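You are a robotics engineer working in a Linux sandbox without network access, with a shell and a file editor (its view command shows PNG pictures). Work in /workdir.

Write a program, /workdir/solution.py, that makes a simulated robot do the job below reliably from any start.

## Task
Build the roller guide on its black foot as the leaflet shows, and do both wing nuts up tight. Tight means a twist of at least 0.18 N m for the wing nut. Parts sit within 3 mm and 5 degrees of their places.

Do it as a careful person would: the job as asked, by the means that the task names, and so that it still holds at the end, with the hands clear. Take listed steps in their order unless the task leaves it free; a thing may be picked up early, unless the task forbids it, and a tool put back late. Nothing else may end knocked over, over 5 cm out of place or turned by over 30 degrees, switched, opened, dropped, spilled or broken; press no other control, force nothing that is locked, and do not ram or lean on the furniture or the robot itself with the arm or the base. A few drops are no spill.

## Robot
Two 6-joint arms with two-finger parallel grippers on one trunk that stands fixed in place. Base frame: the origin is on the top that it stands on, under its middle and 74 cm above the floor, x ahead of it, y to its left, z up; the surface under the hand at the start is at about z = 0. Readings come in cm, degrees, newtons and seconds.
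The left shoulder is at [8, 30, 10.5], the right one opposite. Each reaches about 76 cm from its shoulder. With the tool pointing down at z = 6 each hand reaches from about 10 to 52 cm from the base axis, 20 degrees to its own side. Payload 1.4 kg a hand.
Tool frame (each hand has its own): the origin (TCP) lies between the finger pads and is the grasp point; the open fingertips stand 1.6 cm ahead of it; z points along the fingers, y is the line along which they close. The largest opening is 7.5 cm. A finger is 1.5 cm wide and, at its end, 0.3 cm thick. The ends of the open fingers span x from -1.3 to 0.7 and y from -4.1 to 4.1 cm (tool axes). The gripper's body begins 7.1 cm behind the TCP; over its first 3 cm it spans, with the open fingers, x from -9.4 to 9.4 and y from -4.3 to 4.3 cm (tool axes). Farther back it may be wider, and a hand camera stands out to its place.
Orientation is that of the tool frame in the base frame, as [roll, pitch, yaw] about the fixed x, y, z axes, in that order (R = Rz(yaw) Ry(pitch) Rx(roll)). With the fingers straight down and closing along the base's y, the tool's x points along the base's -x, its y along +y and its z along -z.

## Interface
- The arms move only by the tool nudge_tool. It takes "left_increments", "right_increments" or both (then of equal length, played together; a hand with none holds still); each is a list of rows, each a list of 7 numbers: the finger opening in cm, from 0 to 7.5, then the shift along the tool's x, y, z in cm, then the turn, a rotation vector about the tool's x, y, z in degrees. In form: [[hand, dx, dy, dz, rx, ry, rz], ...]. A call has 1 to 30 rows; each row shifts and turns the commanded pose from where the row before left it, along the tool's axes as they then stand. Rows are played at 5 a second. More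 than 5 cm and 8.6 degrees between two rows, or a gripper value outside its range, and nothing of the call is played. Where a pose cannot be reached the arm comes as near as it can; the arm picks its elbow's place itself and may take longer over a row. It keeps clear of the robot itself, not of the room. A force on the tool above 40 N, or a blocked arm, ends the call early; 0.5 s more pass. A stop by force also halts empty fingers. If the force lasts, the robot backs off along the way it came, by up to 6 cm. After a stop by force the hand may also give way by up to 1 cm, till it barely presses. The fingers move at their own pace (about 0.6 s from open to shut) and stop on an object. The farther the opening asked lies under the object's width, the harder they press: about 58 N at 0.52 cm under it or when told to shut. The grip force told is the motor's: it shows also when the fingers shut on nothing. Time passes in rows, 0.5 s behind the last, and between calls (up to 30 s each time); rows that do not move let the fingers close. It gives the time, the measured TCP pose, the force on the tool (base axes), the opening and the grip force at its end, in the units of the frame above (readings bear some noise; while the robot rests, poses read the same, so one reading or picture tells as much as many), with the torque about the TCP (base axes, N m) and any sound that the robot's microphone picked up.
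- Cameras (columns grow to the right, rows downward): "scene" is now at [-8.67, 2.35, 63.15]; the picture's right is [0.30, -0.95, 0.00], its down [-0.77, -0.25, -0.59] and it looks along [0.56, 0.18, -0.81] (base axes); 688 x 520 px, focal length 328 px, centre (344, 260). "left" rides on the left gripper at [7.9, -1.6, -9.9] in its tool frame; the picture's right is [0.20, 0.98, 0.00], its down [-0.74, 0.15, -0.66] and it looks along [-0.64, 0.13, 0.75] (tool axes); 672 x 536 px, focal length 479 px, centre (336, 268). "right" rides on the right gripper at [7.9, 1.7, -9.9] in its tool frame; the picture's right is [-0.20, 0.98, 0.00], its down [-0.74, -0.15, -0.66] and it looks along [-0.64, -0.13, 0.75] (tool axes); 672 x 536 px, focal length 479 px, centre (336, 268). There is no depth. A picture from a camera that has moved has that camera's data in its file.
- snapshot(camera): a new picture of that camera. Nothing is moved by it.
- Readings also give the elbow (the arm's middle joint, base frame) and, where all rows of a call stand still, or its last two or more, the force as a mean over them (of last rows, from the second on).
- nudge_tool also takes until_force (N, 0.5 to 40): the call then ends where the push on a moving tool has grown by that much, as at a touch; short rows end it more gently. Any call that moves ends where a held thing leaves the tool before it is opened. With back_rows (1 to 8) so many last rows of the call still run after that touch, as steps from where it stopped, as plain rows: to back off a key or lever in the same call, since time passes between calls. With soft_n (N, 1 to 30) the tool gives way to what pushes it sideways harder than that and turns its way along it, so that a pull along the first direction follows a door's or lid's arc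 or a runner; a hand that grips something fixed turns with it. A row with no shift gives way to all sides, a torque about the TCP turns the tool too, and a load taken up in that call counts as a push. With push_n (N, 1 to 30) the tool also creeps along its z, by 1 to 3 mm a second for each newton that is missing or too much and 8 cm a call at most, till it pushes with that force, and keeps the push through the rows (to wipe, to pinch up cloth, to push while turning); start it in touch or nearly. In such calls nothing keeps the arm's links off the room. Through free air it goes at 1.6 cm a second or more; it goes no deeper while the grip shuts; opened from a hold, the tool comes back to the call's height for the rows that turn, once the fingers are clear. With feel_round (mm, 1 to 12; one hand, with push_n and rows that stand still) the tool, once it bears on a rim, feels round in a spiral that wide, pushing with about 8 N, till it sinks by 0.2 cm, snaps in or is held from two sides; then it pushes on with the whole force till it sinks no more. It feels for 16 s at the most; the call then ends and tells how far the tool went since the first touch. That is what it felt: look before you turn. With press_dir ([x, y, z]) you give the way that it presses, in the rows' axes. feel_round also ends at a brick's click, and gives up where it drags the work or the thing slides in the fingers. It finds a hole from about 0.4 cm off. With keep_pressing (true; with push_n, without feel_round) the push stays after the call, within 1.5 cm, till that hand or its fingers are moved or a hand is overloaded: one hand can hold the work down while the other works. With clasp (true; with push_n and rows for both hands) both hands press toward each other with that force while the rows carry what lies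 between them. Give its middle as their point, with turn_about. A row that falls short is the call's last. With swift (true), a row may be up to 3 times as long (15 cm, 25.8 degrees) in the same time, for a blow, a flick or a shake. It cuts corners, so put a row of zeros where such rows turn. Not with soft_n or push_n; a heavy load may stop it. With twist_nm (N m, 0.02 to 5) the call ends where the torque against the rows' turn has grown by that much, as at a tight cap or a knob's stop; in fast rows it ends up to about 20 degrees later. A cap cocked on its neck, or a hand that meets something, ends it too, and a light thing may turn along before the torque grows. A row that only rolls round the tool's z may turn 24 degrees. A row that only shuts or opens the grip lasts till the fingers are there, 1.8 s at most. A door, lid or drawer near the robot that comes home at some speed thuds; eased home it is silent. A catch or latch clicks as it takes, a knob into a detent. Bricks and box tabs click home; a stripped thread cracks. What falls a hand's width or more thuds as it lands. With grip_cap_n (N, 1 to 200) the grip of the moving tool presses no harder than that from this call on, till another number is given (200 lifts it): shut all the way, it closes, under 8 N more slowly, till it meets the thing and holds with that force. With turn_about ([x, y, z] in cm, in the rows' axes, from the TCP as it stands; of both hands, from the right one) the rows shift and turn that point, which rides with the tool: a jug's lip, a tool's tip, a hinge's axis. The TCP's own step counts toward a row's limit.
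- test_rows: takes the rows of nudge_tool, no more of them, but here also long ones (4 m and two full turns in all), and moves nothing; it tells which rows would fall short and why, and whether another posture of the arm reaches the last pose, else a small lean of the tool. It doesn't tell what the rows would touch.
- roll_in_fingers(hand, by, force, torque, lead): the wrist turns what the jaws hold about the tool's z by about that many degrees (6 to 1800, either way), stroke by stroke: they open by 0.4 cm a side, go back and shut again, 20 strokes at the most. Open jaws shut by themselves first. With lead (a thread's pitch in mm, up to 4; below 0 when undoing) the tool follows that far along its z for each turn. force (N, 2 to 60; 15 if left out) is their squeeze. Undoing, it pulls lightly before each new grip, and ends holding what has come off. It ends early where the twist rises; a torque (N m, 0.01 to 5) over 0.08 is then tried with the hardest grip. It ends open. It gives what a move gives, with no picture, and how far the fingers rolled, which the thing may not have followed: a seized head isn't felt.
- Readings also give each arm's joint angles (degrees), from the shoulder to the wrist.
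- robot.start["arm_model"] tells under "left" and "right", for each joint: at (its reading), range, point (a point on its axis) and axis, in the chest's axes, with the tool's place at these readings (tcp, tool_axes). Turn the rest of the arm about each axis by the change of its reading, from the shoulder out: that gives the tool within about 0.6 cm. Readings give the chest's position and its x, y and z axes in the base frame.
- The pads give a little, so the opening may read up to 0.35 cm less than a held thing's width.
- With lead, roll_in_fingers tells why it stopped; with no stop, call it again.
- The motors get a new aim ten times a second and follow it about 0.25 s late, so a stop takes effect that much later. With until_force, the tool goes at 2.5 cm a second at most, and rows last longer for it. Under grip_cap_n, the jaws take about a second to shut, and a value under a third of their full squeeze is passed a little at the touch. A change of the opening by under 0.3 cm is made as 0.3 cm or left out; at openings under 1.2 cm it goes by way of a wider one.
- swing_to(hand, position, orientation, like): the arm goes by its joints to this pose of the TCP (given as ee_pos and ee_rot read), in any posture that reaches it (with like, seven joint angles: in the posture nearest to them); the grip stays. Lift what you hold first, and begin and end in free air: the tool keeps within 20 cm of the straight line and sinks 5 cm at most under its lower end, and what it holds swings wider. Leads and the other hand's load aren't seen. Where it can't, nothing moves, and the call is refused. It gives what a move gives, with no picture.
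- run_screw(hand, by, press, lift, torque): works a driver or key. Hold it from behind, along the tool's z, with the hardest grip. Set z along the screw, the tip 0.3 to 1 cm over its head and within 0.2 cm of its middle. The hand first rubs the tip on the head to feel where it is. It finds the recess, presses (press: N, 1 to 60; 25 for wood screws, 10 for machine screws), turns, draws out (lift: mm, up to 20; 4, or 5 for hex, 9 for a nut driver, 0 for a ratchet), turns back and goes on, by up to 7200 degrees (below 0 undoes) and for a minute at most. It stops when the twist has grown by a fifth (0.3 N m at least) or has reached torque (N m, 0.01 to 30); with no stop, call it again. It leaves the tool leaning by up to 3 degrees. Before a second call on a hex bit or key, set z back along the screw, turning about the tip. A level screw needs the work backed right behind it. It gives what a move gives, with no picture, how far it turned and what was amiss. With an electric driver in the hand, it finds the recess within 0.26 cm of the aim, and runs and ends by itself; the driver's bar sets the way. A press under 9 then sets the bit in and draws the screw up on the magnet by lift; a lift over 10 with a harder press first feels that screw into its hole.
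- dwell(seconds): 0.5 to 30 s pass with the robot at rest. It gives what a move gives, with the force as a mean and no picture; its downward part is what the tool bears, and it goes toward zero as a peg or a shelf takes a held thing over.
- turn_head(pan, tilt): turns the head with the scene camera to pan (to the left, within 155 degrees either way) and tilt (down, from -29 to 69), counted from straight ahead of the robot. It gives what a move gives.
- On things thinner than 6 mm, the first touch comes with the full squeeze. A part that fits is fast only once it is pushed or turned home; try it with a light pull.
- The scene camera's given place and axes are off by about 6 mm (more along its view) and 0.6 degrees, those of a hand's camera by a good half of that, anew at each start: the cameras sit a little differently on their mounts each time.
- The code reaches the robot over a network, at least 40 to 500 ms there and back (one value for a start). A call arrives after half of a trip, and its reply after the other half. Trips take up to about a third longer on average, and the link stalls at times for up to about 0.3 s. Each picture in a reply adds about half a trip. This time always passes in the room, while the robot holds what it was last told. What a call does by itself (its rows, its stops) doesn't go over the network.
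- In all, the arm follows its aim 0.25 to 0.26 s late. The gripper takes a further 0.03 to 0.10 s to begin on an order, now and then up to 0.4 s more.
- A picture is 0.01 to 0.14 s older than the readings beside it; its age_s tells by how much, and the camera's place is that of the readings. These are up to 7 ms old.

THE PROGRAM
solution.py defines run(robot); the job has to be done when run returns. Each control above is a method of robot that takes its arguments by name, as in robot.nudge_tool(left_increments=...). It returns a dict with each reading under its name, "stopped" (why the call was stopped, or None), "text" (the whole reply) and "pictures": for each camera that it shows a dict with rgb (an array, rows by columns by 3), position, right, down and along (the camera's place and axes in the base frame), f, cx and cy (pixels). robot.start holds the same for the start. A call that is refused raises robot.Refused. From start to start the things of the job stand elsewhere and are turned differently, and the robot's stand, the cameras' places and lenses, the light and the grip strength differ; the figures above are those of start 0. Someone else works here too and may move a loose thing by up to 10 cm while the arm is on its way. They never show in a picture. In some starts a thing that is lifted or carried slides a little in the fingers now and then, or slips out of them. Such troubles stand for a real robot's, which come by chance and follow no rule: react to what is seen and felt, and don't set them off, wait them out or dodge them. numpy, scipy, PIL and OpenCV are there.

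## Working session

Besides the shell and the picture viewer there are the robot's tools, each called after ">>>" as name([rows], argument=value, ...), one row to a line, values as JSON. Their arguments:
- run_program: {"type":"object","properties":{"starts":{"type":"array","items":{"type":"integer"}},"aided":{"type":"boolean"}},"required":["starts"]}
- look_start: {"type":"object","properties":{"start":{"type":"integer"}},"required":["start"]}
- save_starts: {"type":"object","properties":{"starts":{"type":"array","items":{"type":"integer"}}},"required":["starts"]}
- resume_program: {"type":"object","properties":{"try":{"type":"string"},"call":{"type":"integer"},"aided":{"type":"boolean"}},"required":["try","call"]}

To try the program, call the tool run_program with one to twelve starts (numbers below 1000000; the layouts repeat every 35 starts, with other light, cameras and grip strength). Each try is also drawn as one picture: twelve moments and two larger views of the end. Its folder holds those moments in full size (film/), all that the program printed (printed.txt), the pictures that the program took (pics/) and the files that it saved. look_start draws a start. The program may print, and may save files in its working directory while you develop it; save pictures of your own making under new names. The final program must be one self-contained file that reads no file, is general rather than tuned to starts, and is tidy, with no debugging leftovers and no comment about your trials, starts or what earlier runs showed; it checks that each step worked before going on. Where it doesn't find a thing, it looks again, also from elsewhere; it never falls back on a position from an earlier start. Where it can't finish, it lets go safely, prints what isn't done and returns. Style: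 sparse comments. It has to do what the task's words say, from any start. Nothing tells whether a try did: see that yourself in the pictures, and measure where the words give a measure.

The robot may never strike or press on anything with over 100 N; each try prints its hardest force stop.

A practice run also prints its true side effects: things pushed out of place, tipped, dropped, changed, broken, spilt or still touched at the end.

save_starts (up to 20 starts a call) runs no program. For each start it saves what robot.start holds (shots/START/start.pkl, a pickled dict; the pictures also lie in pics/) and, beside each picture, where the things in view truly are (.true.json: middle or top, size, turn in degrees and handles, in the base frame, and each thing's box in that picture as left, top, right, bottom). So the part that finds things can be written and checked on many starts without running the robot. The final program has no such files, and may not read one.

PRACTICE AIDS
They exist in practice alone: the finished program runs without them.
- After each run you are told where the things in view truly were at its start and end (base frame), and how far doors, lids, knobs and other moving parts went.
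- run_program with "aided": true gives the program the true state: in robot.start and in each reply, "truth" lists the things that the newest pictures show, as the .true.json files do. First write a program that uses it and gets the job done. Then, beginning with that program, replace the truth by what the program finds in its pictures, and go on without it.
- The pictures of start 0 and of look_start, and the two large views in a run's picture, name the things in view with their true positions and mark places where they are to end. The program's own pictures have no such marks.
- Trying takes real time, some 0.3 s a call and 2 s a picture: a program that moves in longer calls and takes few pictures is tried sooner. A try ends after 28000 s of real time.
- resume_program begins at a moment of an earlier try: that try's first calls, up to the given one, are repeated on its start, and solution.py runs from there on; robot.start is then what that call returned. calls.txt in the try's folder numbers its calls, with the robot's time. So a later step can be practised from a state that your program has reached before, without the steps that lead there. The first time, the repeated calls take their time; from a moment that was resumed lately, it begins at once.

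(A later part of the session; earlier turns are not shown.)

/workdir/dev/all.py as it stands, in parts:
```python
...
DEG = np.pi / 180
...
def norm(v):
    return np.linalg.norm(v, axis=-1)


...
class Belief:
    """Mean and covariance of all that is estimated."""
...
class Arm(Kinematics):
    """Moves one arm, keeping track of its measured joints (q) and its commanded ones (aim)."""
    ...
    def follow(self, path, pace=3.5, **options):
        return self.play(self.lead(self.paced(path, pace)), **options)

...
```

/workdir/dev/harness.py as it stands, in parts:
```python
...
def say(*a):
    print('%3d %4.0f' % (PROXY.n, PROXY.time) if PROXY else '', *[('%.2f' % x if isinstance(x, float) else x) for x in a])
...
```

```bash
cd /workdir; cat dev/src/d_arm.py dev/src/e_motion.py dev/src/f_view.py dev/src/g_space.py
```

```text
# ---------------------------------------------------------------- arms

JOINT_AXES = (2, 1, 1, 1, 0, 2)
FRICTION_LAG = np.array([0.3, 0.62, 0.65, 0.62, 0.58, 0.42]) * DEG
BACKLASH = np.array([0.07, 0.04, 0.04, 0.06, 0.06, 0.08]) * DEG
MOUNT_ERROR = np.array([0.25, 0.25, 0.4, 0.35 * DEG, 0.35 * DEG, 0.35 * DEG])


def link_errors():
    sigmas = np.tile([0.03, 0.03, 0.03, 0.1 * DEG, 0.1 * DEG, 0.1 * DEG], (6, 1))
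    sigmas[0] = 1.0, 1.0, 0.7, 0.4 * DEG, 0.4 * DEG, 0
    sigmas[range(6), np.add(JOINT_AXES, 3)] = np.array([1.0, 1.0, 1.5, 3.0, 1.5, 4.0]) * DEG
    return sigmas.ravel()


class Kinematics:
    """One arm, its joints counted from the upright stretched posture, and its estimated errors."""

    def __init__(self, start, name, belief):
        self.name, self.belief = name, belief
        model = start["arm_model"][name]
        used = [i for i, axis in enumerate(model["axis"]) if any(axis)]
        chest = np.array(start["chest position"])
        points, axes = np.array(model["point"])[used] + chest, np.array(model["axis"])[used]
        tool = frame(model["tcp"] + chest, turn(turn_vector(np.array(model["tool_axes"]).T)))
        points[4] = points[5] = points[4] + axes[4] * ((points[5] - points[4]) @ axes[4])
        self.base = points[0]
        shoulder = points[1] - points[0]
        lengths = norm(np.diff(points, axis=0))[1:]
        self.links = np.array([self.base, (norm(shoulder[:2]), 0, shoulder[2]), *np.outer(lengths, Z),
                               -apply(inverse(tool), points[4:5])[0]])
        now = self.joints(tool)
        signs = np.sign([T[:3, k] @ axis for T, k, axis in zip(self.chain(now), JOINT_AXES, axes)])
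        ends = (np.array(model["range"])[used].T - np.array(model["at"])[used]) * DEG * signs + now
        self.low, self.high = ends.min(0), ends.max(0)
        self.errors = belief.add(link_errors())
        self.sag = belief.add(np.array([0.3, 0.4, 0.3, 0.3]) * DEG)
        self.lash = belief.add(BACKLASH)
        self.mount = belief.add(MOUNT_ERROR)
        self.nominal_mount = inverse(self.read_pose(start)) @ Picture(start["pictures"][name]).pose

    def read_pose(self, reply):
        turned = Rotation.from_euler("xyz", reply[self.name + "_ee_rot"], degrees=True)
        return frame(reply[self.name + "_ee_pos"], turned.as_matrix())

    def chain(self, q, errors=None):
        """Poses of the six joints and of the tool."""
        poses, T = [], np.eye(4)
        for i, axis in enumerate(JOINT_AXES):
            T = T @ frame(self.links[i])
            if errors is not None:
                T = T @ errors[..., i, :, :]
            T = T @ hinge(axis, q[..., i])
            poses.append(T)
        return poses + [T @ frame(self.links[6])]

    def nominal(self, q):
        return self.chain(q)[-1]

    def true(self, q, state=None):
        state = self.belief.mean if state is None else state
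        upper, fore, wrist = np.moveaxis(np.cumsum(q[..., 1:4], -1), -1, 0)
        loads = np.stack([np.sin(upper) + np.sin(fore), np.sin(fore) + 0.3 * np.sin(wrist),
                          np.sin(wrist) * np.cos(q[..., 4]), np.cos(wrist) * np.sin(q[..., 4])], -1)
        bent = np.pad(state[..., self.sag] * loads, [(0, 0)] * (max(q.ndim, state.ndim) - 1) + [(1, 1)])
        errors = small(state[..., self.errors].reshape(state.shape[:-1] + (6, 6)))
        return self.chain(q + bent + state[..., self.lash], errors)[-1]

    def camera_mount(self, state=None):
        state = self.belief.mean if state is None else state
        return self.nominal_mount @ small(state[..., self.mount])

    def joints(self, T):
        """Joint angles for a nominal tool pose; the elbow is straight where it is out of reach."""
        R = T[..., :3, :3]
        wrist = T[..., :3, 3] - R @ self.links[6] - self.base
        azimuth = np.arctan2(wrist[..., 1], wrist[..., 0])
        M = hinge(2, -azimuth)[..., :3, :3] @ R
        slope = np.arctan2(M[..., 0, 2], M[..., 2, 2]) % (2 * np.pi)
        a, b, c = self.links[2:5, 2]
        out = norm(wrist[..., :2]) - self.links[1, 0] - c * np.sin(slope)
        up = wrist[..., 2] - self.links[1, 2] - c * np.cos(slope)
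        elbow = np.arccos(np.clip((out ** 2 + up ** 2 - a * a - b * b) / (2 * a * b), -1, 1))
        shoulder = np.arctan2(out, up) - np.arctan2(b * np.sin(elbow), a + b * np.cos(elbow))
        return np.stack([azimuth, shoulder, elbow, slope - shoulder - elbow,
                         np.arcsin(np.clip(-M[..., 1, 2], -1, 1)),
                         np.arctan2(M[..., 1, 0], M[..., 1, 1])], -1)

    def reach(self, T, rounds=3):
        """Joint readings at which the tool truly has this pose."""
        q = self.joints(T)
        for _ in range(rounds):
            q = self.joints(T @ inverse(self.true(q)) @ self.nominal(q))
        return q

    def room(self, q):
        """Angle left to the nearest end of a joint's range, a stretched elbow counting as one."""
        low = np.maximum(self.low, np.where(np.arange(6) == 2, 10 * DEG, -np.inf))
        return np.minimum(q - low, self.high - q).min(-1)


class Arm(Kinematics):
    """Moves one arm, keeping track of its measured joints (q) and its commanded ones (aim)."""

    def __init__(self, robot, name, belief):
        super().__init__(robot.start, name, belief)
        self.robot, self.grip, self.load, self.aim = robot, OPEN, None, None
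        self.q = self.joints(self.read_pose(robot.start))
        self.note(robot.start)

    def note(self, reply):
        before, self.q = self.q, self.joints(self.read_pose(reply))
        self.belief.fade(self.lash, np.exp(-np.abs(self.q - before) / (3 * DEG)), BACKLASH)
        self.opening = reply[self.name + "_width"]
        self.force = np.array(reply.get(self.name + "_mean force", reply[self.name + "_contact_force"]))
        self.torque = np.array(reply[self.name + "_wrist_torque"])
        self.angles, self.stopped = reply[self.name + "_joint angles"], reply["stopped"]

    def pose(self, state=None):
        return self.true(self.q, state)

    def swing(self, q):
        T = self.nominal(q)
        turned = Rotation.from_matrix(T[:3, :3]).as_euler("xyz", degrees=True)
        self.note(self.robot.swing_to(hand=self.name, position=T[:3, 3].tolist(),
                                      orientation=turned.tolist(), like=list(self.angles)))
        self.aim = None if self.stopped else q

    def relax(self):
        """Command the present posture, so that the arm pushes on nothing."""
        if self.aim is None:
            self.swing(self.q)
        else:
            self.play([self.q])

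    def play(self, aims, grip=None, **options):
        """Play a row for each aim, and more where a step is too long. False if it was stopped."""
        if self.aim is None:
            self.swing(self.q)
            self.aim = self.q if self.aim is None else self.aim
        self.grip = self.grip if grip is None else grip
        steps = [self.aim]
        for aim in aims:
            step = gap(self.nominal(aim), self.nominal(steps[-1]))
            count = int(max(norm(step[:3]) / 4.6, norm(step[3:]) / (8.2 * DEG))) + 1
            steps += list(np.linspace(steps[-1], aim, count + 1)[1:])
        poses = self.nominal(np.array(steps))
        rows = np.c_[np.full(len(steps) - 1, self.grip), gap(poses[1:], poses[:-1]) / ([1] * 3 + [DEG] * 3)]
        for chunk in np.array_split(rows, (len(rows) + 29) // 30):
            self.note(self.robot.nudge_tool(**{self.name + "_increments": chunk.tolist()}, **options))
            if self.stopped:
                self.aim = None
                return False
        self.aim = steps[-1]
        return True

    def set_grip(self, grip, **options):
        return self.play([self.q if self.aim is None else self.aim], grip, **options)

    def lead(self, path):
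        """The aims that make the joints run along a path in spite of their friction."""
        earlier = np.vstack([self.q] * 3 + [path])[:len(path)]
        return path + FRICTION_LAG * np.tanh((path - earlier) / (0.2 * DEG))

    def paced(self, path, pace):
        """A path cut into rows of at most so many cm, easing in and out."""
        poses = self.nominal(np.vstack([self.q, path]))
        steps = gap(poses[1:], poses[:-1])
        times = np.r_[0, np.cumsum(np.maximum(norm(steps[:, :3]) / pace, norm(steps[:, 3:]) / (7 * DEG)) + 1e-9)]
        speeds = np.ones(int(times[-1]) + 3)
        speeds[[0, -2, -1]] = 0.5, 0.6, 0.25
        marks = np.cumsum(speeds) / speeds.sum() * times[-1]
        return np.stack([np.interp(marks, times, joint) for joint in np.vstack([self.q, path]).T], 1)

    def follow(self, path, pace=3.5, **options):
        return self.play(self.lead(self.paced(path, pace)), **options)

    def line(self, *poses):
        """The joint path that takes the tool straight from pose to pose."""
        points = []
        for a, b in zip((self.pose(), *poses), poses):
            points.append(a @ small(np.outer(np.linspace(0, 1, 9)[1:], gap(b, a))))
        return self.reach(np.concatenate(points))

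    def rates(self, point):
        """How a point of the tool moves with each joint."""
        places = apply(self.true(self.q + np.vstack([np.zeros(6), 1e-4 * np.eye(6)])), point[None])[:, 0]
        return places[0], (places[1:] - places[0]).T / 1e-4

    def aim_at(self, point, goal, tolerance):
        """Work the wrist till the shoulder alone would bring a point of the tool down on the goal."""
        for attempt in range(8):
            place, rates = self.rates(point)
            rates, miss = (v - np.multiply.outer(rates[:, 1], v[2]) / rates[2, 1] for v in (rates, goal - place))
            if norm(miss) < tolerance * (1 + attempt / 8):
                break
            step = np.zeros(6)
            step[3:5] = np.linalg.solve(rates[:2, 3:5], miss[:2])
            step[np.abs(step) * norm(rates.T) < 0.6 * tolerance] = 0
            run_up, lead = np.sign(step) * DEG, np.sign(step) * FRICTION_LAG
            there = self.q + step
            self.play([there - run_up - lead] * 2 + [there - share * run_up + lead for share in (0.6, 0.3, 0.1, 0)])
        return norm(miss), attempt

    def sink(self, point, depth):
        """The path that lowers a point of the tool with the shoulder alone."""
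        return self.q + np.outer((0.5, 1), np.eye(6)[1]) * -depth / self.rates(point)[1][2, 1]


# ---------------------------------------------------------------- seeing

TINTS = {"foot": "black", "axle": "grey", "washer": "gold", "bush": "orange", "roller": "orange",
         "spacer": "grey", "rail": "grey", "nut": "grey", "stand": "blue", "board": "blue", "tray": "blue",
         "jaws": "black"}
PLATE = box((-9.6, 1.0), (-6.8, 6.8), (-9.3, -6.6))


class View(Picture):
    """A hand camera's picture, with the arm's posture."""

    def __init__(self, data, arm, opening):
        super().__init__(data)
        self.arm, self.opening = arm, opening
        self.q = arm.joints(self.pose @ inverse(arm.nominal_mount))

    def camera(self, state=None):
        return self.arm.true(self.q, state) @ self.arm.camera_mount(state)

    def relative(self, body):
        """The body's pose in the camera's frame, as a function of the state."""
        if body.holder is self.arm:
            return lambda state: inverse(self.arm.camera_mount(state)) @ body.local(state)
        return lambda state: inverse(self.camera(state)) @ body.pose(state)

    def jaw(self, side, state=None):
        return inverse(self.arm.camera_mount(state)) @ frame(side * self.opening / 2 * Y)

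    def screens(self, body, bodies):
        """The solids that may hide a body, each with the camera's pose in its frame."""
        if body.kind == "jaws":
            return []
        screens = [(PLATE, self.arm.camera_mount())]
        for side in (-1, 1):
            screens += [(solid, inverse(self.jaw(side))) for solid in FINGERS[side]]
        state = self.arm.belief.mean
        middle = apply(self.relative(body)(state), body.shape.middle[None])[0]
        to_camera = inverse(self.camera())
        for other in bodies:
            if other is not body:
                pose = self.relative(other)(state) if other.holder is self.arm else to_camera @ other.pose()
                centre = apply(pose, other.shape.middle[None])[0]
                nearest = middle * np.clip(centre @ middle / (middle @ middle), 0, 1)
                if norm(centre - nearest) < body.shape.radius + other.shape.radius:
                    screens += [(solid, inverse(pose)) for solid in other.shape.solids]
        return screens

    def measure(self, body, bodies):
        """The best fit of a body around its expected pose."""
        expected, cov = body.belief.spread(self.relative(body))
        screens = self.screens(body, bodies)
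        outline = Outline(self, body.shape, expected, [])
        guesses = [expected]
        if outline.length > 30:
            J = outline.offsets(expected @ small(1e-4 * np.eye(6))).T / 1e-4
            if np.average(((J @ cov) * J).sum(1), weights=outline.weights) > 2.0 ** 2:
                guesses += self.candidates(body, expected, cov)
        fits = [Fit(self, body.shape, expected, cov, screens, guess) for guess in guesses]
        return max(fits, key=lambda fit: fit.score * min(1, fit.length / 150) - 0.004 * fit.surprise ** 2)

    def candidates(self, body, expected, cov):
        rng, tint = np.random.default_rng(0), self.tint(TINTS[body.kind])
        yaws, count = [0.0], 4000
        if cov[5, 5] > (25 * DEG) ** 2:
            yaws, count = np.arange(-90, 90, 15) * DEG, 1500
            narrow = np.diag([1, 1, 1, 1, 1, 6 * DEG / np.sqrt(cov[5, 5])])
            cov = narrow @ cov @ narrow
        found = []
        for yaw in yaws:
            back = np.kron(np.eye(2), turn(-yaw * Z))
            found += search(self, body.shape, expected @ hinge(2, yaw), back @ cov @ back.T, tint, rng, count)
        return [pose for _, pose in sorted(found, key=lambda entry: -entry[0])[:4]]


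# ---------------------------------------------------------------- room to move

HAND = [box((-10.0, 1.2), (-5.2, 5.2), (-12.5, -6.7)), rod(3.6, -20, -9, -4.45, sides=12)]
CAMERA = Solid(list(itertools.product((-1.9, 1.9), (-1.9, 1.9), (-3.0, 0.4))))
STALK = box((0, 7.9), (-2.8, 2.8), (-13.5, -10.0))
ARM_BASE = [box((-3.8, 3.8), (-10, 10), (0, 0.5)), rod(4, 0, 10.5, sides=12)]
POLE = [rod(5.5, 0, 0.8, sides=12), Solid(circle(3.3, 0, sides=12), circle(3.3, 50, -16, sides=12))]
PAD = np.array([0.05, 0, 1.2])


def hand_corners(arm, opening):
    fingers = [solid.corners + side * opening / 2 * Y for side in FINGERS for solid in FINGERS[side]]
    tips = [(0, side * opening / 2, 1.6) for side in FINGERS]
    return np.vstack(fingers + tips + [solid.corners for solid in HAND] + [apply(arm.nominal_mount, CAMERA.corners)])


def limbs(arm, q):
    """Middles of balls, 5 cm in radius, that cover the upper arm and then the forearm and wrist."""
    chain = arm.chain(q)
    shoulder, elbow, wrist, knuckle = (T[..., None, :3, 3] for T in chain[1:5])
    shares = np.linspace(0, 1, 7)[:, None]
    return np.concatenate([shoulder + shares * (elbow - shoulder), elbow + shares * (wrist - elbow), knuckle,
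                           apply(chain[4], -6 * X[None])], -2)


def arm_clouds(arm, q, opening):
    """Clouds of points whose hulls cover an arm from its base plate to its finger tips."""
    tool, balls = arm.true(q), limbs(arm, q)
    ball = 5 * unit(np.array(list(itertools.product((-1, 0, 1), repeat=3))))
    hand = [solid.corners + side * opening / 2 * Y for side in FINGERS for solid in FINGERS[side]]
    hand += [solid.corners for solid in HAND + [STALK]] + [apply(arm.nominal_mount, CAMERA.corners)]
    return ([solid.corners + arm.base * (1, 1, 0) for solid in ARM_BASE] + [apply(tool, points) for points in hand]
            + [np.vstack([a + ball, b + ball]) for a, b in zip(balls, balls[1:])])


def hand_distance(arm, points, opening):
    """Distance from the hand to points in the tool's frame."""
    mirrored = points.copy()
    mirrored[..., 1] = np.abs(points[..., 1]) - opening / 2
    return np.min([solid.distance(mirrored) for solid in FINGERS[1]]
                  + [solid.distance(points) for solid in HAND + [STALK]]
                  + [CAMERA.distance(apply(inverse(arm.nominal_mount), points))], 0)


def clearance(arm, q, opening, obstacles):
    """For each posture, the least gap between the arm and the table, itself or the obstacles' points."""
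    tools, balls = arm.true(q), limbs(arm, q)
    gaps = apply(tools, hand_corners(arm, opening))[..., 2].min(1)
    gaps = np.minimum(gaps, hand_distance(arm, apply(inverse(tools), balls[:, :5]), opening).min(1) - 4)
    tall = obstacles[obstacles[:, 2] > 8]
    for k, tool in enumerate(tools):
        points = apply(inverse(tool), obstacles)
        points = points[norm(points - (-2, 0, -9)) < 17]
        gaps[k] = hand_distance(arm, points, opening).min(initial=gaps[k])
        gaps[k] = (norm(tall[:, None] - balls[k, 4:]) - 5).min(initial=gaps[k])
    return gaps


def route(arm, goal, opening, obstacles, height=8.0):
    """A joint path to a posture that rises over all that stands on the table."""
    t = np.linspace(0, 1, 41)[1:, None]
    across = np.clip((t - 0.15) / 0.7, 0, 1)
    bump = np.sin(np.pi / 2 * np.clip(np.minimum(t, 1 - t) / 0.25, 0, 1))
    straight = arm.q + (goal - arm.q) * across ** 2 * (3 - 2 * across)
    corners = hand_corners(arm, opening)
    if arm.load:
        corners = np.vstack([corners, apply(arm.load.local(), arm.load.shape.corners)])
    ends = np.array([arm.q, goal])
    places, room = arm.true(ends)[:, :2, 3], clearance(arm, ends, opening, obstacles)
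    best, best_margin = straight, -np.inf
    detours = itertools.product((0, 4, 8, 13, 20, 30, 45), (0, 20, 45))
    for lift, fold in sorted(detours, key=lambda detour: detour[0] + 1.2 * detour[1]):
        path = straight + bump * DEG * np.array([0, -lift - 0.8 * fold, fold, -0.5 * fold, 0, 0])
        path = path.clip(np.minimum(arm.low + DEG, ends.min(0)), np.maximum(arm.high - DEG, ends.max(0)))
        tools = arm.true(path)
        away = norm(tools[:, None, :2, 3] - places)
        margin = (apply(tools, corners)[..., 2].min(1) - np.minimum(height, 2.5 * away.min(1))).min()
        if margin > best_margin:
            wanted = np.minimum(1.5, (room - 0.3 + 0.2 * away).min(1))
            margin = min(margin, (clearance(arm, path[::2], opening, obstacles) - wanted[::2]).min())
        if margin > best_margin:
            best, best_margin = path, margin
        if margin >= 0:
            break
    return best, best_margin
```

```bash
cd /workdir; cat dev/src/h_spot.py dev/harness.py dev/lab.py dev/x4.py dev/x5.py dev/x5c.py dev/build.sh dev/lib.py
```

```text
# ---------------------------------------------------------------- finding things

HOLDERS = ("stand", "board", "tray")
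ROUND = ("axle", "washer", "bush", "roller", "spacer")
NESTS = {"stand": ("axle", [(x, 0, 0.4) for x in STAND_HOLES]),
         "board": ("washer", [(x, -3, 1.7) for x in BOARD_PEGS]),
         "tray": ("spacer", [(x, 0, 0.8) for x in TRAY_PEGS])}
DECKS = {"foot": FOOT_TOP, "stand": 2.2, "board": 0.8, "tray": 0.8}
Sighting = namedtuple("Sighting", "merit kind pose")


def postures(kind):
    """The ways a thing can rest, each as (pose, the yaws worth trying)."""
    radius, _, length = SHAPES[kind].corners.max(0)
    lying = frame((-length / 2, 0, radius)) @ hinge(1, np.pi / 2)
    half = np.arange(0, 180, 12) * DEG
    if kind == "nut":
        return [(np.eye(4), half), (frame((0, 0.85, 0.68)) @ hinge(0, 100 * DEG), np.r_[half, half + np.pi])]
    if kind == "axle":
        return [(lying, half)]
    if kind in ROUND:
        return [(np.eye(4), np.zeros(1))] + [(lying, half)] * (kind != "washer")
    return [(np.eye(4), np.arange(0, 180, 6) * DEG)]


def clouds(kind, pose):
    return [apply(pose, solid.corners) for solid in SHAPES[kind].solids]


def over(thing, pose, point):
    """Whether a point lies above the foot or a holder."""
    return np.all(np.abs(apply(inverse(pose), point[None])[0, :2]) < SHAPES[thing].corners.max(0)[:2])


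def find_leaflet(picture):
    """The likeliest pose of the leaflet in a scene picture, and its merit."""
    red, blue, light = np.moveaxis(picture.colour - picture.wood, -1, 0)
    woody = ((np.abs(red) < 0.06) & (np.abs(blue) < 0.06) & (light > -0.5)).astype(np.float32)
    edges = (np.hypot(*(norm(slope) for slope in picture.slopes)) > 5 * picture.faint).astype(np.float32)
    printed = np.minimum(cv2.GaussianBlur(edges, (0, 0), 2.5) / 0.4, 1) * (1 - woody)

    def on_sheet(across, heights):
        return np.array([(0.58 * z, y, z) for y in across for z in heights])

    across, heights = np.linspace(-19, 19, 9), np.linspace(2, 24.5, 7)
    cues = ((on_sheet(across, heights), printed, 2), (on_sheet((-24.5, 24.5), heights), printed, -1),
            (on_sheet(across, [0.9]), woody, -1), (on_sheet(across, [0]) - 1.5 * X, woody, 1))
    tries = np.mgrid[20:90:2.5, -60:61:3, -70:71:7].reshape(3, -1).T
    for step in (1, 0.3, 0):
        poses = inverse(picture.pose) @ frame(tries * (1, 1, 0)) @ hinge(2, tries[:, 2] * DEG)
        merits = sum(weight * sample(image, picture.project(apply(poses, points))).mean(1)
                     for points, image, weight in cues)
        best = tries[merits.argmax()]
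        tries = best + step * np.mgrid[-3:3:9j, -3:3:9j, -7:7:9j].reshape(3, -1).T
    return merits.max(), standing(*best[:2], 0, best[2] * DEG)


def swollen(mask, cells):
    disc = cv2.getStructuringElement(cv2.MORPH_ELLIPSE, (2 * cells + 1,) * 2)
    return cv2.dilate(mask.astype(np.uint8), disc) > 0


class Plan:
    """A picture laid onto the table's plane, in which things are spotted by their silhouettes."""

    CELL = 0.15

    def __init__(self, picture, camera, low, high):
        self.eye, self.low = camera[:3, 3], np.asarray(low, float)
        cells = np.dstack(np.meshgrid(*(np.arange(a, b, self.CELL) for a, b in zip(low, high)), [0.0]))
        seen = apply(inverse(camera), cells)
        pixels = picture.project(seen)
        self.shown = picture.inside(pixels, 0) & (seen[..., 2] > 2)
        colour = sample(picture.colour - picture.wood.astype(np.float32), pixels)
        change = colour
        for scale in ((0.08, 0.08, 0.5), (0.05, 0.06, 0.2)):
            woody = (norm(change / scale) < 1) & self.shown
            weight = woody[..., None].astype(np.float32)
            sums = cv2.blur(np.dstack([colour * weight, weight]), (45, 45))
            change = colour - sums[..., :3] / (sums[..., 3:] + 0.02)
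        red, blue, light = np.moveaxis(change, -1, 0)
        self.odd = (norm(change / (0.06, 0.07, 0.22)) > 1) | ~self.shown
        self.blue = blue - red > 0.48
        self.orange = (red > 0.15) & (red > -0.55 * blue)
        self.gold = (blue < -0.14) & ~self.orange
        self.black = (light < -0.55) & (blue > 0.05) & ~swollen(self.blue, 2)
        self.grey = self.odd & ~swollen(self.blue | self.orange | self.gold, 2)
        self.white = self.odd & (light > -0.05) & ~self.gold

    def cells(self, points):
        reach = self.eye[2] / np.maximum(self.eye[2] - points[..., 2:], 3)
        return ((self.eye + (points - self.eye) * reach)[..., :2] - self.low) / self.CELL

    def paint(self, canvas, clouds, corner=0, grow=0):
        """Draw the silhouettes of clouds of points."""
        for points in clouds:
            hull = cv2.convexHull((16 * (self.cells(points) - corner)).astype(np.int32))
            cv2.fillConvexPoly(canvas, hull, 1, shift=4)
            if grow:
                cv2.polylines(canvas, [hull], True, 1, int(2 * grow / self.CELL), shift=4)
        return canvas

    def silhouette(self, clouds, grow=0):
        return self.paint(np.zeros(self.shown.shape, np.uint8), clouds, grow=grow) > 0

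    def hide(self, clouds, grow):
        self.shown &= ~self.silhouette(clouds, grow)

    def place(self, cell, height):
        """The point at a height that is seen in front of a cell."""
        return self.eye + (np.r_[self.low + self.CELL * cell, 0] - self.eye) * (1 - height / self.eye[2])

    def matches(self, kind, mask, cell, scope, decks):
        """For each way a thing may rest near a cell, how much of a mask it explains, and the sighting."""
        shape = SHAPES[kind]
        rim = int(max(0.6, 0.25 * shape.radius) / self.CELL)
        for rest, yaws in postures(kind):
            middle = apply(rest, shape.middle[None])[0, 2]
            deck = max([DECKS[thing] for thing, pose in decks
                        if over(thing, pose, self.place(cell, DECKS[thing] + middle))], default=0)
            spot = frame(self.place(cell, deck + middle) - middle * Z)
            half = int(norm(self.cells(apply(spot @ rest, shape.corners)) - cell).max() * 1.15) + rim
            size = (2 * (half + scope) + 1,) * 2
            shown, filled = (cv2.getRectSubPix(np.pad(image, 1).view(np.uint8), size, (cell + 1).tolist(), None, cv2.CV_32F)
                             for image in (self.shown, mask & self.shown))
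            for yaw in yaws:
                pose = spot @ hinge(2, yaw) @ rest
                stamp = self.paint(np.zeros((2 * half + 1,) * 2, np.float32), clouds(kind, pose), cell - half)
                hits, area, near = (cv2.matchTemplate(image, pattern, cv2.TM_CCORR) for image, pattern in
                                    ((filled, stamp), (shown, stamp), (filled, np.float32(swollen(stamp, rim)))))
                merits = hits / (np.maximum(area, 0.5 * area + 0.4 * stamp.sum()) + near - hits)
                _, merit, _, best = cv2.minMaxLoc(merits)
                shift = self.place(cell + best - scope, deck + middle) - self.place(cell, deck + middle)
                merit -= 0.07 * (lean(rest) > 1)
                yield merit ** 2 * hits[best[::-1]], Sighting(merit, kind, frame(shift) @ pose)

    def spot(self, kinds, seeds, mask, areas, least, decks=()):
        """Things that fill the mask around those blobs of seeds whose area lies in a range."""
        _, labels, stats, _ = cv2.connectedComponentsWithStats((seeds & self.shown).view(np.uint8))
        sizes = stats[:, 4] * self.CELL ** 2
        found = []
        for label in np.flatnonzero((sizes > areas[0]) & (sizes < areas[1])):
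            blob = (labels == label) & seeds
            around = swollen(blob, 11) & ~swollen(blob, 5)
            if (~self.odd | self.blue)[around].mean() < 0.55 or blob[[0, -1]].any() or blob[:, [0, -1]].any():
                continue
            while (blob & self.shown).sum() * self.CELL ** 2 > areas[0]:
                cells = np.argwhere(blob & self.shown)[:, ::-1]
                cell, scope = cells.mean(0).round(), int(0.3 * np.ptp(cells, axis=0).max()) + 8
                matches = [match for kind in kinds for match in self.matches(kind, mask, cell, scope, decks)]
                _, best = max(matches, key=lambda match: match[0])
                covered = self.silhouette(clouds(best.kind, best.pose), 0.45)
                if best.merit < least or not (covered & blob & self.shown).any():
                    break
                found.append(best)
                blob &= ~covered
                if best.kind not in DECKS:
                    self.shown &= ~covered
        return found

    def big_things(self):
        """The foot and the holders."""
        laden = swollen(self.blue | self.gold | self.orange, 2)
        found = self.spot(["foot"], self.black, self.odd & ~self.blue, (30, 400), 0.6)
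        found += self.spot(HOLDERS, self.blue, laden, (20, 500), 0.5)
        for k, (merit, kind, pose) in enumerate(found):
            if kind == "board":
                pose = max(pose, pose @ hinge(2, np.pi), key=lambda T: self.gold[self.silhouette(
                    [apply(T @ frame(nest), SHAPES["washer"].corners) for nest in NESTS[kind][1]])].sum())
                found[k] = Sighting(merit, kind, pose)
        return found

    def parts(self, decks):
        """The parts on the table and on the decks, each given as (kind, pose)."""
        found = []
        for thing, pose in decks:
            kind, nests = NESTS.get(thing, (None, ()))
            for nest in nests:
                cloud = clouds(kind, pose @ frame(nest))
                cells = self.silhouette(cloud) & self.shown
                filling = self.gold if kind == "washer" else self.odd & ~self.blue
                merit = filling[cells].sum() / (cells.sum() + 20)
                if merit > 0.15:
                    found.append(Sighting(merit, kind, pose @ frame(nest)))
                    self.hide(cloud, 0.45)
        turned = ~swollen(~swollen(self.orange | self.white, 4), 3)
        found += self.spot(["roller", "bush"], self.orange, turned, (0.8, 40), 0.4, decks)
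        found += self.spot(["washer"], self.gold, self.gold, (2, 20), 0.45, decks)
        for thing, pose in decks:
            self.hide(clouds(thing, pose), 0.75)
        found += self.spot(["rail"], self.grey, self.grey, (20, 150), 0.55)
        return found + self.spot(["spacer", "nut", "axle"], self.grey, self.grey, (1.1, 25), 0.45)


# ======== development harness
import pickle as _pickle, sys as _sys, types as _types, traceback as _tb, time as _time, os as _os
np.set_printoptions(precision=3, suppress=True, linewidth=200)
_mod = _types.ModuleType('job'); _sys.modules['job'] = _mod
for _k, _v in list(globals().items()):
    if isinstance(_v, type) and _v.__module__ == __name__:
        _v.__module__ = 'job'; setattr(_mod, _k, _v)
LOG = []
class Proxy:
    def __init__(s, robot):
        s.robot, s.start, s.Refused, s.n, s.truth, s.time = robot, robot.start, robot.Refused, 0, robot.start.get('truth'), robot.start.get('time', 0)
        s.rec('start', {}, robot.start)
    def rec(s, name, kw, r):
        d = {k: v for k, v in r.items() if k != 'pictures'}
        d['pictures'] = {c: {a: b for a, b in p.items() if a != 'rgb'} for c, p in r.get('pictures', {}).items()}
        d['call'], d['kw'], d['n'] = name, kw, s.n
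        LOG.append(d)
        if r.get('truth'): s.truth = r['truth']
        s.time = r.get('time', s.time); s.text = r.get('text')
        if r.get('stopped'): say('STOP', r['stopped'][:90])
    def __getattr__(s, name):
        def call(**kw):
            s.n += 1
            try: r = getattr(s.robot, name)(**kw)
            except s.Refused as e:
                LOG.append(dict(call=name, kw=kw, n=s.n, refused=str(e), pictures={})); say('REFUSED', name, e); raise
            s.rec(name, kw, r)
            return r
        return call
PROXY = None
def say(*a):
    print('%3d %4.0f' % (PROXY.n, PROXY.time) if PROXY else '', *[('%.2f' % x if isinstance(x, float) else x) for x in a])
class _P(_pickle.Pickler):
    def persistent_id(s, o): return 'robot' if isinstance(o, Proxy) else None
class _U(_pickle.Unpickler):
    def persistent_load(s, k): return PROXY
def keep(job):
    with open('state%03d.pkl' % PROXY.n, 'wb') as f: _P(f).dump(job)
def restore(path):
    with open(path, 'rb') as f: return _U(f).load()
_main = run
def run(robot):
    global PROXY
    PROXY = Proxy(robot); t = _time.process_time()
    try: _main(PROXY)
    except Exception: _tb.print_exc(file=_sys.stdout)
    finally:
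        _pickle.dump(LOG, open('log.pkl', 'wb')); say('cpu', _time.process_time() - t)
NAMES={'guide foot':'foot','steel axle':'axle','thrust washer':'washer','bronze bush':'bush','guide roller':'roller','spacer':'spacer','top rail':'rail','wing nut':'nut'}
GRASP={'axle':(3.7,.8),'washer':(0.0,2.4),'bush':(1.3,1.4),'roller':(1.0,3.2),'spacer':(1.6,1.3),'rail':(.85,3.0),'nut':(.55,1.3)}
class Lab:
    def __init__(s,robot):
        s.robot=robot;s.belief=B=Belief();s.arms={h:Arm(robot,h,B) for h in('left','right')};s.bodies=[]
        for h,a in s.arms.items():
            j=Body(B,'jaws',np.eye(4),[.02,.02,.02,.1*DEG,.1*DEG,.1*DEG],a);v=View(robot.start['pictures'][h],a,a.opening);f=v.measure(j,[])
            B.update(v.relative(j),f);say('jaws',f.score,f.surprise,B.mean[a.mount])
        for t in robot.start['truth']:
            if t['name'] in NAMES:
                k=NAMES[t['name']]
                s.bodies.append(Body(B,k,standing(*t['centre'][:2],t['foot_top_z'][0],t['yaw']*DEG),slack(.3,.01,.7 if k=='axle' else .05,2 if k in('foot','rail','nut') else 0)))
        s.foot=s.all('foot')[0]
        ax=np.array([b.middle() for b in s.all('axle')]);s.bodies.append(Body(B,'stand',standing(*ax.mean(0)[:2],0,heading(s.all('axle')[0].pose())),slack(.3,.01,.05,2)))
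    def all(s,k):return [b for b in s.bodies if b.kind==k]
    def obstacles(s,skip=None):return np.vstack([apply(b.pose(),b.shape.skin) for b in s.bodies if b is not skip and not isinstance(b.holder,Arm)])
    def look(s,a,bodies):
        v=View(s.robot.snapshot(camera=a.name)['pictures'][a.name],a,a.opening);out=[]
        for b in bodies:
            f=v.measure(b,s.bodies);p=b.local()
            if f.score>.4:s.belief.update(v.relative(b),f)
            d=gap(b.local(),p);out.append('%s %.2f/%d/%.1f %s'%(b.kind,f.score,f.length,f.surprise,np.r_[d[:3]*10,d[3:]/DEG].round(1)))
        say('look',*out)
    def go(s,a,T,grip=None):
        path,m=route(a,a.reach(T),a.opening,s.obstacles());a.follow(path,grip=grip)
    def calibrate(s,a):
        c=s.foot.middle();az=np.arctan2(*(c-a.base)[1::-1])
        for yaw,pitch,d,dx in((0,10,24,0),(50,10,21,3),(0,35,22,-3),(-50,10,21,0),(-80,25,20,0),(70,30,20,0),(0,0,20,3)):
            R=pointing(az+yaw*DEG,pitch*DEG);T=frame(c*[1,1,.5]+dx*X)@R@frame(-(a.nominal_mount[:3,3]+d*unit(np.array([-.4,0,.9])+[0,.07*(1 if a.name=='left' else -1),0])))
            q=a.reach(T)
            if a.room(q)<2*DEG or clearance(a,q[None],7.5,s.obstacles())[0]<1.5:say('skip view',yaw,pitch);continue
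            s.go(a,T);s.look(a,[s.foot])
    def grasp(s,b,yaw,pitch):return frame(GRASP[b.kind][0]*Z)@pointing(yaw,pitch)@frame(-PAD)
    def err(s,a,T):
        d=a.pose()[:3,3]-T[:3,3];return (d*10).round(1),(gap(a.pose(),T)[3:]/DEG).round(1)
    def pick(s,a,b,pitch,dyaw=0,extra=[]):
        az=np.arctan2(*(b.middle()-a.base)[1::-1])+dyaw;yaw=az-heading(b.pose())
        if b.kind in('rail','nut'):yaw=np.round(yaw/np.pi)*np.pi
        G=s.grasp(b,yaw,pitch);up=lambda:standing(*b.pose()[:3,3],heading(b.pose()))@G
        s.go(a,raised(up(),5),GRASP[b.kind][1]+2.0);s.look(a,extra+[b])
        a.follow(a.line(raised(up(),3),up()),1.2);say('at grasp',*s.err(a,up()));s.look(a,[b]);say('at grasp',*s.err(a,up()))
        a.set_grip(0);say('shut',a.opening,a.force,*s.err(a,up()))
        b.hand_to(a);a.load=b;b.loosen([.1,.1,.05,2*DEG,2*DEG,3*DEG if b.kind in('rail','nut') else 0])
        a.follow(a.line(raised(a.pose(),4)),1.5);say('lifted',a.opening,a.force);s.look(a,[b])
        say('in hand',(gap(b.local(),inverse(G))*[10,10,10,57.3,57.3,57.3]).round(1))
    def seat(s,a,b,x,z,yaw):
        """tool pose with the part's bottom at foot (x,0,z), tool yaw in foot frame"""
        L=b.local();spin=yaw-np.arctan2(-inverse(L)[0,1],inverse(L)[1,1])
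        return s.foot.pose()@standing(x,0,z,spin)@inverse(L)
    def miss(s,b,x):
        P=inverse(s.foot.pose())@b.pose();return np.r_[(P[:3,3]-(x,0,0))*10,P[:2,2]/DEG].round(1)
    def footyaw(s,a,across=True):
        az=np.arctan2(*(s.foot.middle()-a.base)[1::-1]);y=wrap(az-heading(s.foot.pose()))
        return np.round(y/np.pi)*np.pi if across else y
    def drop(s,a,b,x,z):
        a.set_grip(a.opening+1.5);b.reset(standing(x,0,z),slack(.05,.3,1),s.foot);a.load=None;s.foot.loosen(slack(.05,0,0,.3))
        a.follow(a.line(raised(a.pose(),4)),1.5);s.look(a,[s.foot,b])
        say([(t['name'],t['centre'],t['tilt']) for t in s.robot.truth if norm(np.array(t['centre'][:2])-b.middle()[:2])<1.5 or t['name']=='guide foot'])
    def put(s,a,b,x,top,depth,rest,across=True,off=(0,0),pins=[]):
        yaw=s.footyaw(a,across);P=lambda z:frame((*off,0))@s.seat(a,b,x,z,yaw)
        s.go(a,P(max(top+2.5,7.5)));s.look(a,[s.foot,b]+pins);say('hover',s.miss(b,x))
        a.follow(a.line(P(top+1.2),P(top+.3)),1.0);s.look(a,[s.foot,b]);say('near',s.miss(b,x))
        a.follow(a.line(P(top+.2),P(top-depth)),.25);say('in',s.miss(b,x),a.force,a.opening)
        if s.miss(b,x)[2]/10>top-depth+.4:
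            d=-(a.pose()[:3,:3].T@Z)
            r=s.robot.nudge_tool(**{a.name+'_increments':[[0]*7]*2},push_n=10,feel_round=4,press_dir=d.tolist());a.note(r);a.aim=None
            say('felt',r['text'][:300].split('\ntime')[0],s.miss(b,x),a.force)
        s.look(a,[s.foot,b]);say('in',s.miss(b,x))
        s.drop(a,b,x,rest)
def tr(s,name):return [(t['centre'],t['yaw'],t['tilt']) for t in s.robot.truth if t['name'] in name and norm(np.array(t['centre'][:2])-s.foot.middle()[:2])<9]
def put(s,a,b,x,top,depth,rest,yaw,release=True,tol=.06):
    P=lambda z:s.seat(a,b,x,z,yaw)
    s.go(a,P(top+2.0));s.look(a,[s.foot,b]);say('hover',s.miss(b,x))
    for k in range(3):
        a.follow(a.line(P(top+1.0),P(top+.35)),1.0);s.look(a,[s.foot,b]);say('near',s.miss(b,x))
        tip=b.local()[:3,3];say('aim',a.aim_at(tip,apply(s.foot.pose(),np.array([[x,0,top]]))[0],tol),s.miss(b,x))
        h=s.miss(b,x)[2]/10-top
        path=a.sink(tip,h+min(depth,.4))
        if depth>.6:path=np.vstack([path,a.reach(P(top-depth))])
        a.follow(path,.2);say('in',s.miss(b,x),a.force,a.opening);s.look(a,[s.foot,b]);say('in',s.miss(b,x))
        if s.miss(b,x)[2]/10<top-depth+.4 or not release:break
    if release:s.drop(a,b,x,rest)
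def run(robot):
    s=Lab(robot);a=s.arms['left']
    s.bodies.append(Body(s.belief,'nut',standing(12.3,-2.1,0,36*DEG),slack(.3,.01,.05,2)))
    a.swing(a.q+np.array([0,-8,0,0,0,0])*DEG)
    s.calibrate(a)
    for b,x,p in zip(s.all('spacer'),STUDS,(10,18)):
        s.pick(a,b,p*DEG);put(s,a,b,x,6.7,1.5,1.6,s.footyaw(a));keep(s)
    b=s.all('rail')[0];s.pick(a,b,5*DEG);keep(s);put(s,a,b,0,6.7,1.9,4.8,s.footyaw(a));keep(s)
    b=s.all('nut')[0];s.pick(a,b,0);keep(s)
    put(s,a,b,6.3,6.7,.6,6.7,s.footyaw(a,False)+95*DEG,False);say(tr(s,['wing nut']));keep(s)
def tr(s):return [(t['name'][:5],t['centre'],t['yaw'],t['tilt']) for t in s.robot.truth if t['name'] in('wing nut','guide foot')]
def twirl(s,a,axis,angles,drop):
    T=a.pose();P=np.array([frame(axis-d*Z)@hinge(2,t)@frame(-axis)@T for t,d in zip(angles,drop)])
    return a.reach(P)
def run(robot):
    s=restore('/workdir/runs/011_start15/state081.pkl');a=s.arms['left'];b=a.load
    axis=apply(s.foot.pose(),np.array([[6.3,0,6.7]]))[0]
    say(a.q/DEG,s.miss(b,6.3))
    L=b.local();yaw0=s.footyaw(a,False)+95*DEG;z=6.45
    P=lambda z,y:s.seat(a,b,6.3,z,yaw0+y)
    for k in range(5):
        t=np.linspace(0,1,27)[1:]
        path=a.reach(np.array([P(z-.15-.05*u,-u*np.pi) for u in t]))
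        a.play(a.lead(path),twist_nm=.5)
        say('turned',a.q[5]/DEG,s.miss(b,6.3),a.force,a.torque,a.opening)
        z=s.miss(b,6.3)[2]/10
        a.set_grip(5.0);robot.snapshot(camera='left');say(tr(s))
        path=a.reach(np.array([P(z,(u-1)*np.pi) for u in t]))
        a.play(a.lead(path));say('back',s.miss(b,6.3));robot.snapshot(camera='left');say(tr(s))
        a.set_grip(0);say('shut',a.opening,s.miss(b,6.3),a.force,a.torque)
    a.set_grip(5);a.follow(a.line(raised(a.pose(),4)),1.5);robot.snapshot(camera='left');say(tr(s))
def run(robot):
    s=restore('/workdir/runs/011_start15/state081.pkl');a=s.arms['left'];b=a.load
    yaw0=s.footyaw(a,False)+95*DEG;z=3.6
    a.note(robot.start);a.aim=None;a.grip=0
    P=lambda z,y:s.seat(a,b,6.3,z,yaw0+y)
    for k in range(3):
        last=140 if k==0 else 0;out=[]
        a.follow(a.reach(P(z,-last*DEG))[None],.5)
        for t in range(last+10,181,10):
            path=a.reach(np.array([P(z,-u*DEG) for u in np.linspace(last,t,5)[1:]]));last=t
            if not a.play(list(path)+[path[-1]]):break
            snd=[l for l in robot.text.split('\n') if not l.startswith(('left','right','truth','chest','time','head'))]
            out.append('%d:%.1f/%.2f'%(t,(a.aim-a.q)[5]/DEG,a.torque[2]))
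            if snd:out.append(str(snd))
        robot.snapshot(camera='left')
        say(*out,a.force,[(t['centre'],t['yaw']) for t in robot.truth if t['name'] in('guide foot','wing nut')])
        a.relax();a.set_grip(5)
        a.play(a.lead(a.reach(np.array([P(6,(u-1)*np.pi) for u in np.linspace(0,1,26)]))));a.set_grip(0)
    a.relax();a.set_grip(5);a.follow(a.line(raised(a.pose(),4)),1.5);robot.snapshot(camera='left')
#!/bin/bash
# build.sh [extra.py ...]: development build with the harness
cd /workdir; cat dev/src/*.py "$@" dev/harness.py > solution.py; python -m py_compile solution.py
import glob,sys,pickle,json
sys.path.insert(0,'/workdir/dev')
from mont import mont
from PIL import Image
exec(compile(''.join(open(f).read() for f in sorted(glob.glob('/workdir/dev/src/*.py'))),'/workdir/dev/all.py','exec'))
open('/workdir/dev/all.py','w').write(''.join(open(f).read() for f in sorted(glob.glob('/workdir/dev/src/*.py'))))
np.set_printoptions(precision=3,suppress=True,linewidth=200)
def rgb(f): return np.array(Image.open(f).convert('RGB'))
def start(s): return pickle.load(open(f'/workdir/shots/{s}/start.pkl','rb'))
def loadrun(run):
    L=pickle.load(open(run+'/log.pkl','rb')); fs=sorted(f for f in glob.glob(run+'/pics/*.png') if '/000_' not in f)
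    for h,p in L[0]['pictures'].items(): p['rgb']=rgb(f'{run}/pics/000_{h}.png')
    out=[];last=None;k=0
    for d in L[1:]:
        if d['pictures']:
            (h,pd),=d['pictures'].items(); out.append(dict(pd,file=fs[k],hand=h,rd=last));k+=1
        else:last=d
    return L,out
def pic(d): return Picture(dict(d,rgb=rgb(d['file'])))
def draw(picture,items,S=3,box=None,gamma=1):
    im=(255*(picture.rgb/255)**gamma).astype(np.uint8)
    px=[(Outline(picture,sh,T,sc).pixels) for sh,T,sc in items]
    if box is None:
        a=np.vstack(px); c=(a.min(0)+a.max(0))/2; r=(a.max(0)-a.min(0)).max()/2+12; box=np.r_[c-r,c+r]
    x0,y0,x1,y1=np.array(box).astype(int)
    im=np.pad(im,((400,400),(400,400),(0,0)))[y0+400:y1+400,x0+400:x1+400]
    if S>20:S=S/(x1-x0)
    im=cv2.resize(im,None,fx=S,fy=S,interpolation=cv2.INTER_CUBIC)
    for k,p in enumerate(px):
        for u in p: cv2.circle(im,tuple((((u-[x0,y0]+.5)*S-.5)*16).astype(int)),14,[(255,0,0),(0,255,0),(0,255,255)][k%3],-1,cv2.LINE_AA,4)
    return im
```

View /workdir/start0/pics/000_scene.png

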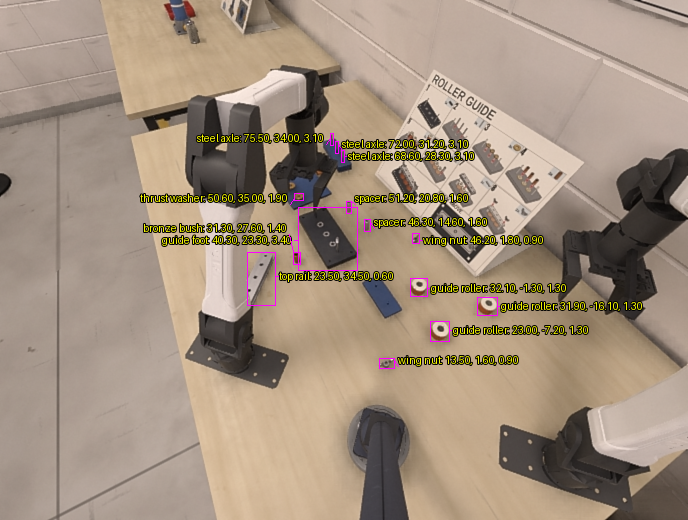

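```bash
cd /workdir; cat dev/t4.py dev/t15.py dev/t14.py; cat > dev/x6.py <<'E'
HIGH = np.array([0, -25, 65, 100, 0, 0]) * DEG
PARKED = np.array([115, 10, 60, 90, 0, 0]) * DEG
def run(robot):
    B=Belief();arms=[Arm(robot,h,B) for h in('left','right')]
    for a in arms:
        p=PARKED*(np.sign(a.base[1]),1,1,1,1,1)
        a.follow(np.array([np.r_[a.q[0],HIGH[1:]],np.r_[p[0],HIGH[1:]],p]))
        if norm(a.q-p)>4*DEG:say(a.name,a.q/DEG)
    for pan in(45,0,-45):
        robot.turn_head(pan=pan,tilt=55);robot.snapshot(camera='scene')
E
dev/build.sh dev/x6.py
```

```text
from lib import *
def truth(s):
    out={}
    for f in sorted(glob.glob(f'shots/{s}/pics/*.true.json')):
        for t in json.load(open(f))['things']: out[(t['name'],tuple(t['centre']))]=t
    return list(out.values())
if __name__=='__main__':
  for s in range(35):
    T=truth(s);f=[t for t in T if t['name']=='guide foot']
    if not f: print(s,'nofoot');continue
    f=f[0];c=np.array(f['centre'][:2]);u=np.array([np.cos(f['yaw']*DEG),np.sin(f['yaw']*DEG)])
    ax=[norm(np.array(t['centre'][:2])-(6,30)) for t in T if t['name']=='steel axle']
    wa=[norm(np.array(t['centre'][:2])-(6,30)) for t in T if t['name']=='thrust washer']
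    az=np.arctan2(c[1]-30,c[0]-6)/DEG
    print(s,c,'L',[int(norm(c+k*u-(6,30))) for k in(-6.3,6.3)],'R',[int(norm(c+k*u-(6,-30))) for k in(-6.3,6.3)],'relyaw',int(wrap(f['yaw']-az,180)),'axle',np.array(ax).astype(int),'wash',np.array(wa).astype(int))
  st=start(0);K=Kinematics(st,'left',Belief())
  for r in range(16,56,2):
    print(r,[int(K.room(K.joints(frame((6+r,30,z))@pointing(np.linspace(-90,90,13)*DEG,0))).min()/DEG) for z in(7.5,8.5,10,12)])
from t4 import *
import time
exec(open('dev/t13.py').read().split('def find')[0])
NAMES={'guide foot':'foot','steel axle':'axle','thrust washer':'washer','bronze bush':'bush','guide roller':'roller','spacer':'spacer','top rail':'rail','wing nut':'nut'}
ims=[];errs=[];raw=[]
for s in (map(int,sys.argv[1:]) if sys.argv[1:] else range(35)):
    st=start(s);p=Picture(st['pictures']['scene']);t=time.time();P=Plan(p,p.pose,(-20,-60),(85,80))
    for h in('left','right'):
        K=Kinematics(st,h,Belief());P.hide(arm_clouds(K,K.joints(K.read_pose(st)),7.5),1.2)
    P.hide([x.corners for x in POLE],1.5);P.hide([apply(find_leaflet(p)[1],np.array(leaflet(18)))],1.0)
    hid=P.shown.copy();big=P.big_things();F=big+P.parts([(k,T) for m,k,T in big]);dt=time.time()-t
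    TT=[t for t in json.load(open(f'shots/{s}/pics/000_scene.true.json'))['things'] if t['name'] in NAMES]
    out=[];used=set();M=np.array([apply(T,SHAPES[kk].middle[None])[0][:2] if kk not in HOLDERS else (999,999) for m,kk,T in F]);C=np.array([t['centre'][:2] for t in TT])
    D=C[:,None]-M[None];j=norm(D).argmin(1);D=D[range(len(C)),j];ok=norm(D)<4;A=np.c_[C,np.ones(len(C))]
    for _ in range(3):W=np.linalg.solve(A[ok].T@A[ok]+np.diag([300,300,0]),A[ok].T@D[ok]);ok=norm(D-A@W)<1.2
    raw+=list(norm(D[ok]));corr=A@W
    TT=[dict(t,centre=np.array(t['centre'][:2])-c) for t,c in zip(TT,corr)]
    for t in TT:
        k=NAMES[t['name']];d=[norm(apply(T,SHAPES[kk].middle[None])[0][:2]-t['centre'][:2]) if kk not in HOLDERS else 99 for m,kk,T in F];i=int(np.argmin(d))
        if d[i]>1.8:out.append('-%s'%k+('' if hid[tuple(P.cells(np.array([*t['centre'],1.])).astype(int)[::-1])] else 'h'));continue
        used.add(i);errs.append(d[i])
        if F[i].kind!=k:out.append('%s>%s'%(k,F[i].kind))
        elif (lean(F[i].pose)>.5)!=(t['tilt']>30):out.append('%s~'%k)
    out+=['+%s'%k for i,(m,k,T) in enumerate(F) if i not in used and k not in HOLDERS]
    print(s,''.join(k[0] for m,k,T in big),*out)
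    im=p.rgb.astype(np.uint8).copy();im=cv2.resize(im,None,fx=2,fy=2,interpolation=cv2.INTER_CUBIC)
    for m,k,T in F:
        for c in clouds(k,T):cv2.polylines(im,[cv2.convexHull((2*p.project(apply(inverse(p.pose),c))+.5).round().astype(np.int32))],True,(255,0,0),1)
    ims.append(im)
print(np.percentile(errs,[50,90,99]),np.percentile(raw,[50,90,99]))
if len(ims)<5:mont(ims,'v/a.png',2,.7)
from t4 import *
ims=[]
for a in sys.argv[1:]:
    s,x,y=map(int,a.split(','))
    st=start(s);p=Picture(st['pictures']['scene']);lo=np.array([x-17,y-17]);P=Plan(p,p.pose,lo,lo+34)
    rgbp=sample(p.rgb,p.project(apply(inverse(p.pose),np.dstack(np.meshgrid(np.arange(lo[0],lo[0]+34,.15),np.arange(lo[1],lo[1]+34,.15),[0.])))))
    m=np.full(rgbp.shape,200.)
    for k,c in dict(grey=(110,110,110),white=(255,255,255),black=(0,0,0),blue=(0,0,255),orange=(255,80,0),gold=(255,255,0)).items():m[getattr(P,k)]=c
    B=P.big_things()
    for me,k,T in B+P.parts([b[1:] for b in B]):
        print(s,k,round(me,2))
        for c in clouds(k,T):cv2.polylines(m,[cv2.convexHull(P.cells(c).round().astype(np.int32))],True,(0,190,0),1)
    ims+=[x.astype(np.uint8).transpose(1,0,2)[::-1,::-1].copy() for x in(rgbp,m)]
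mont(ims,'v/a.png',4,2.0)
```

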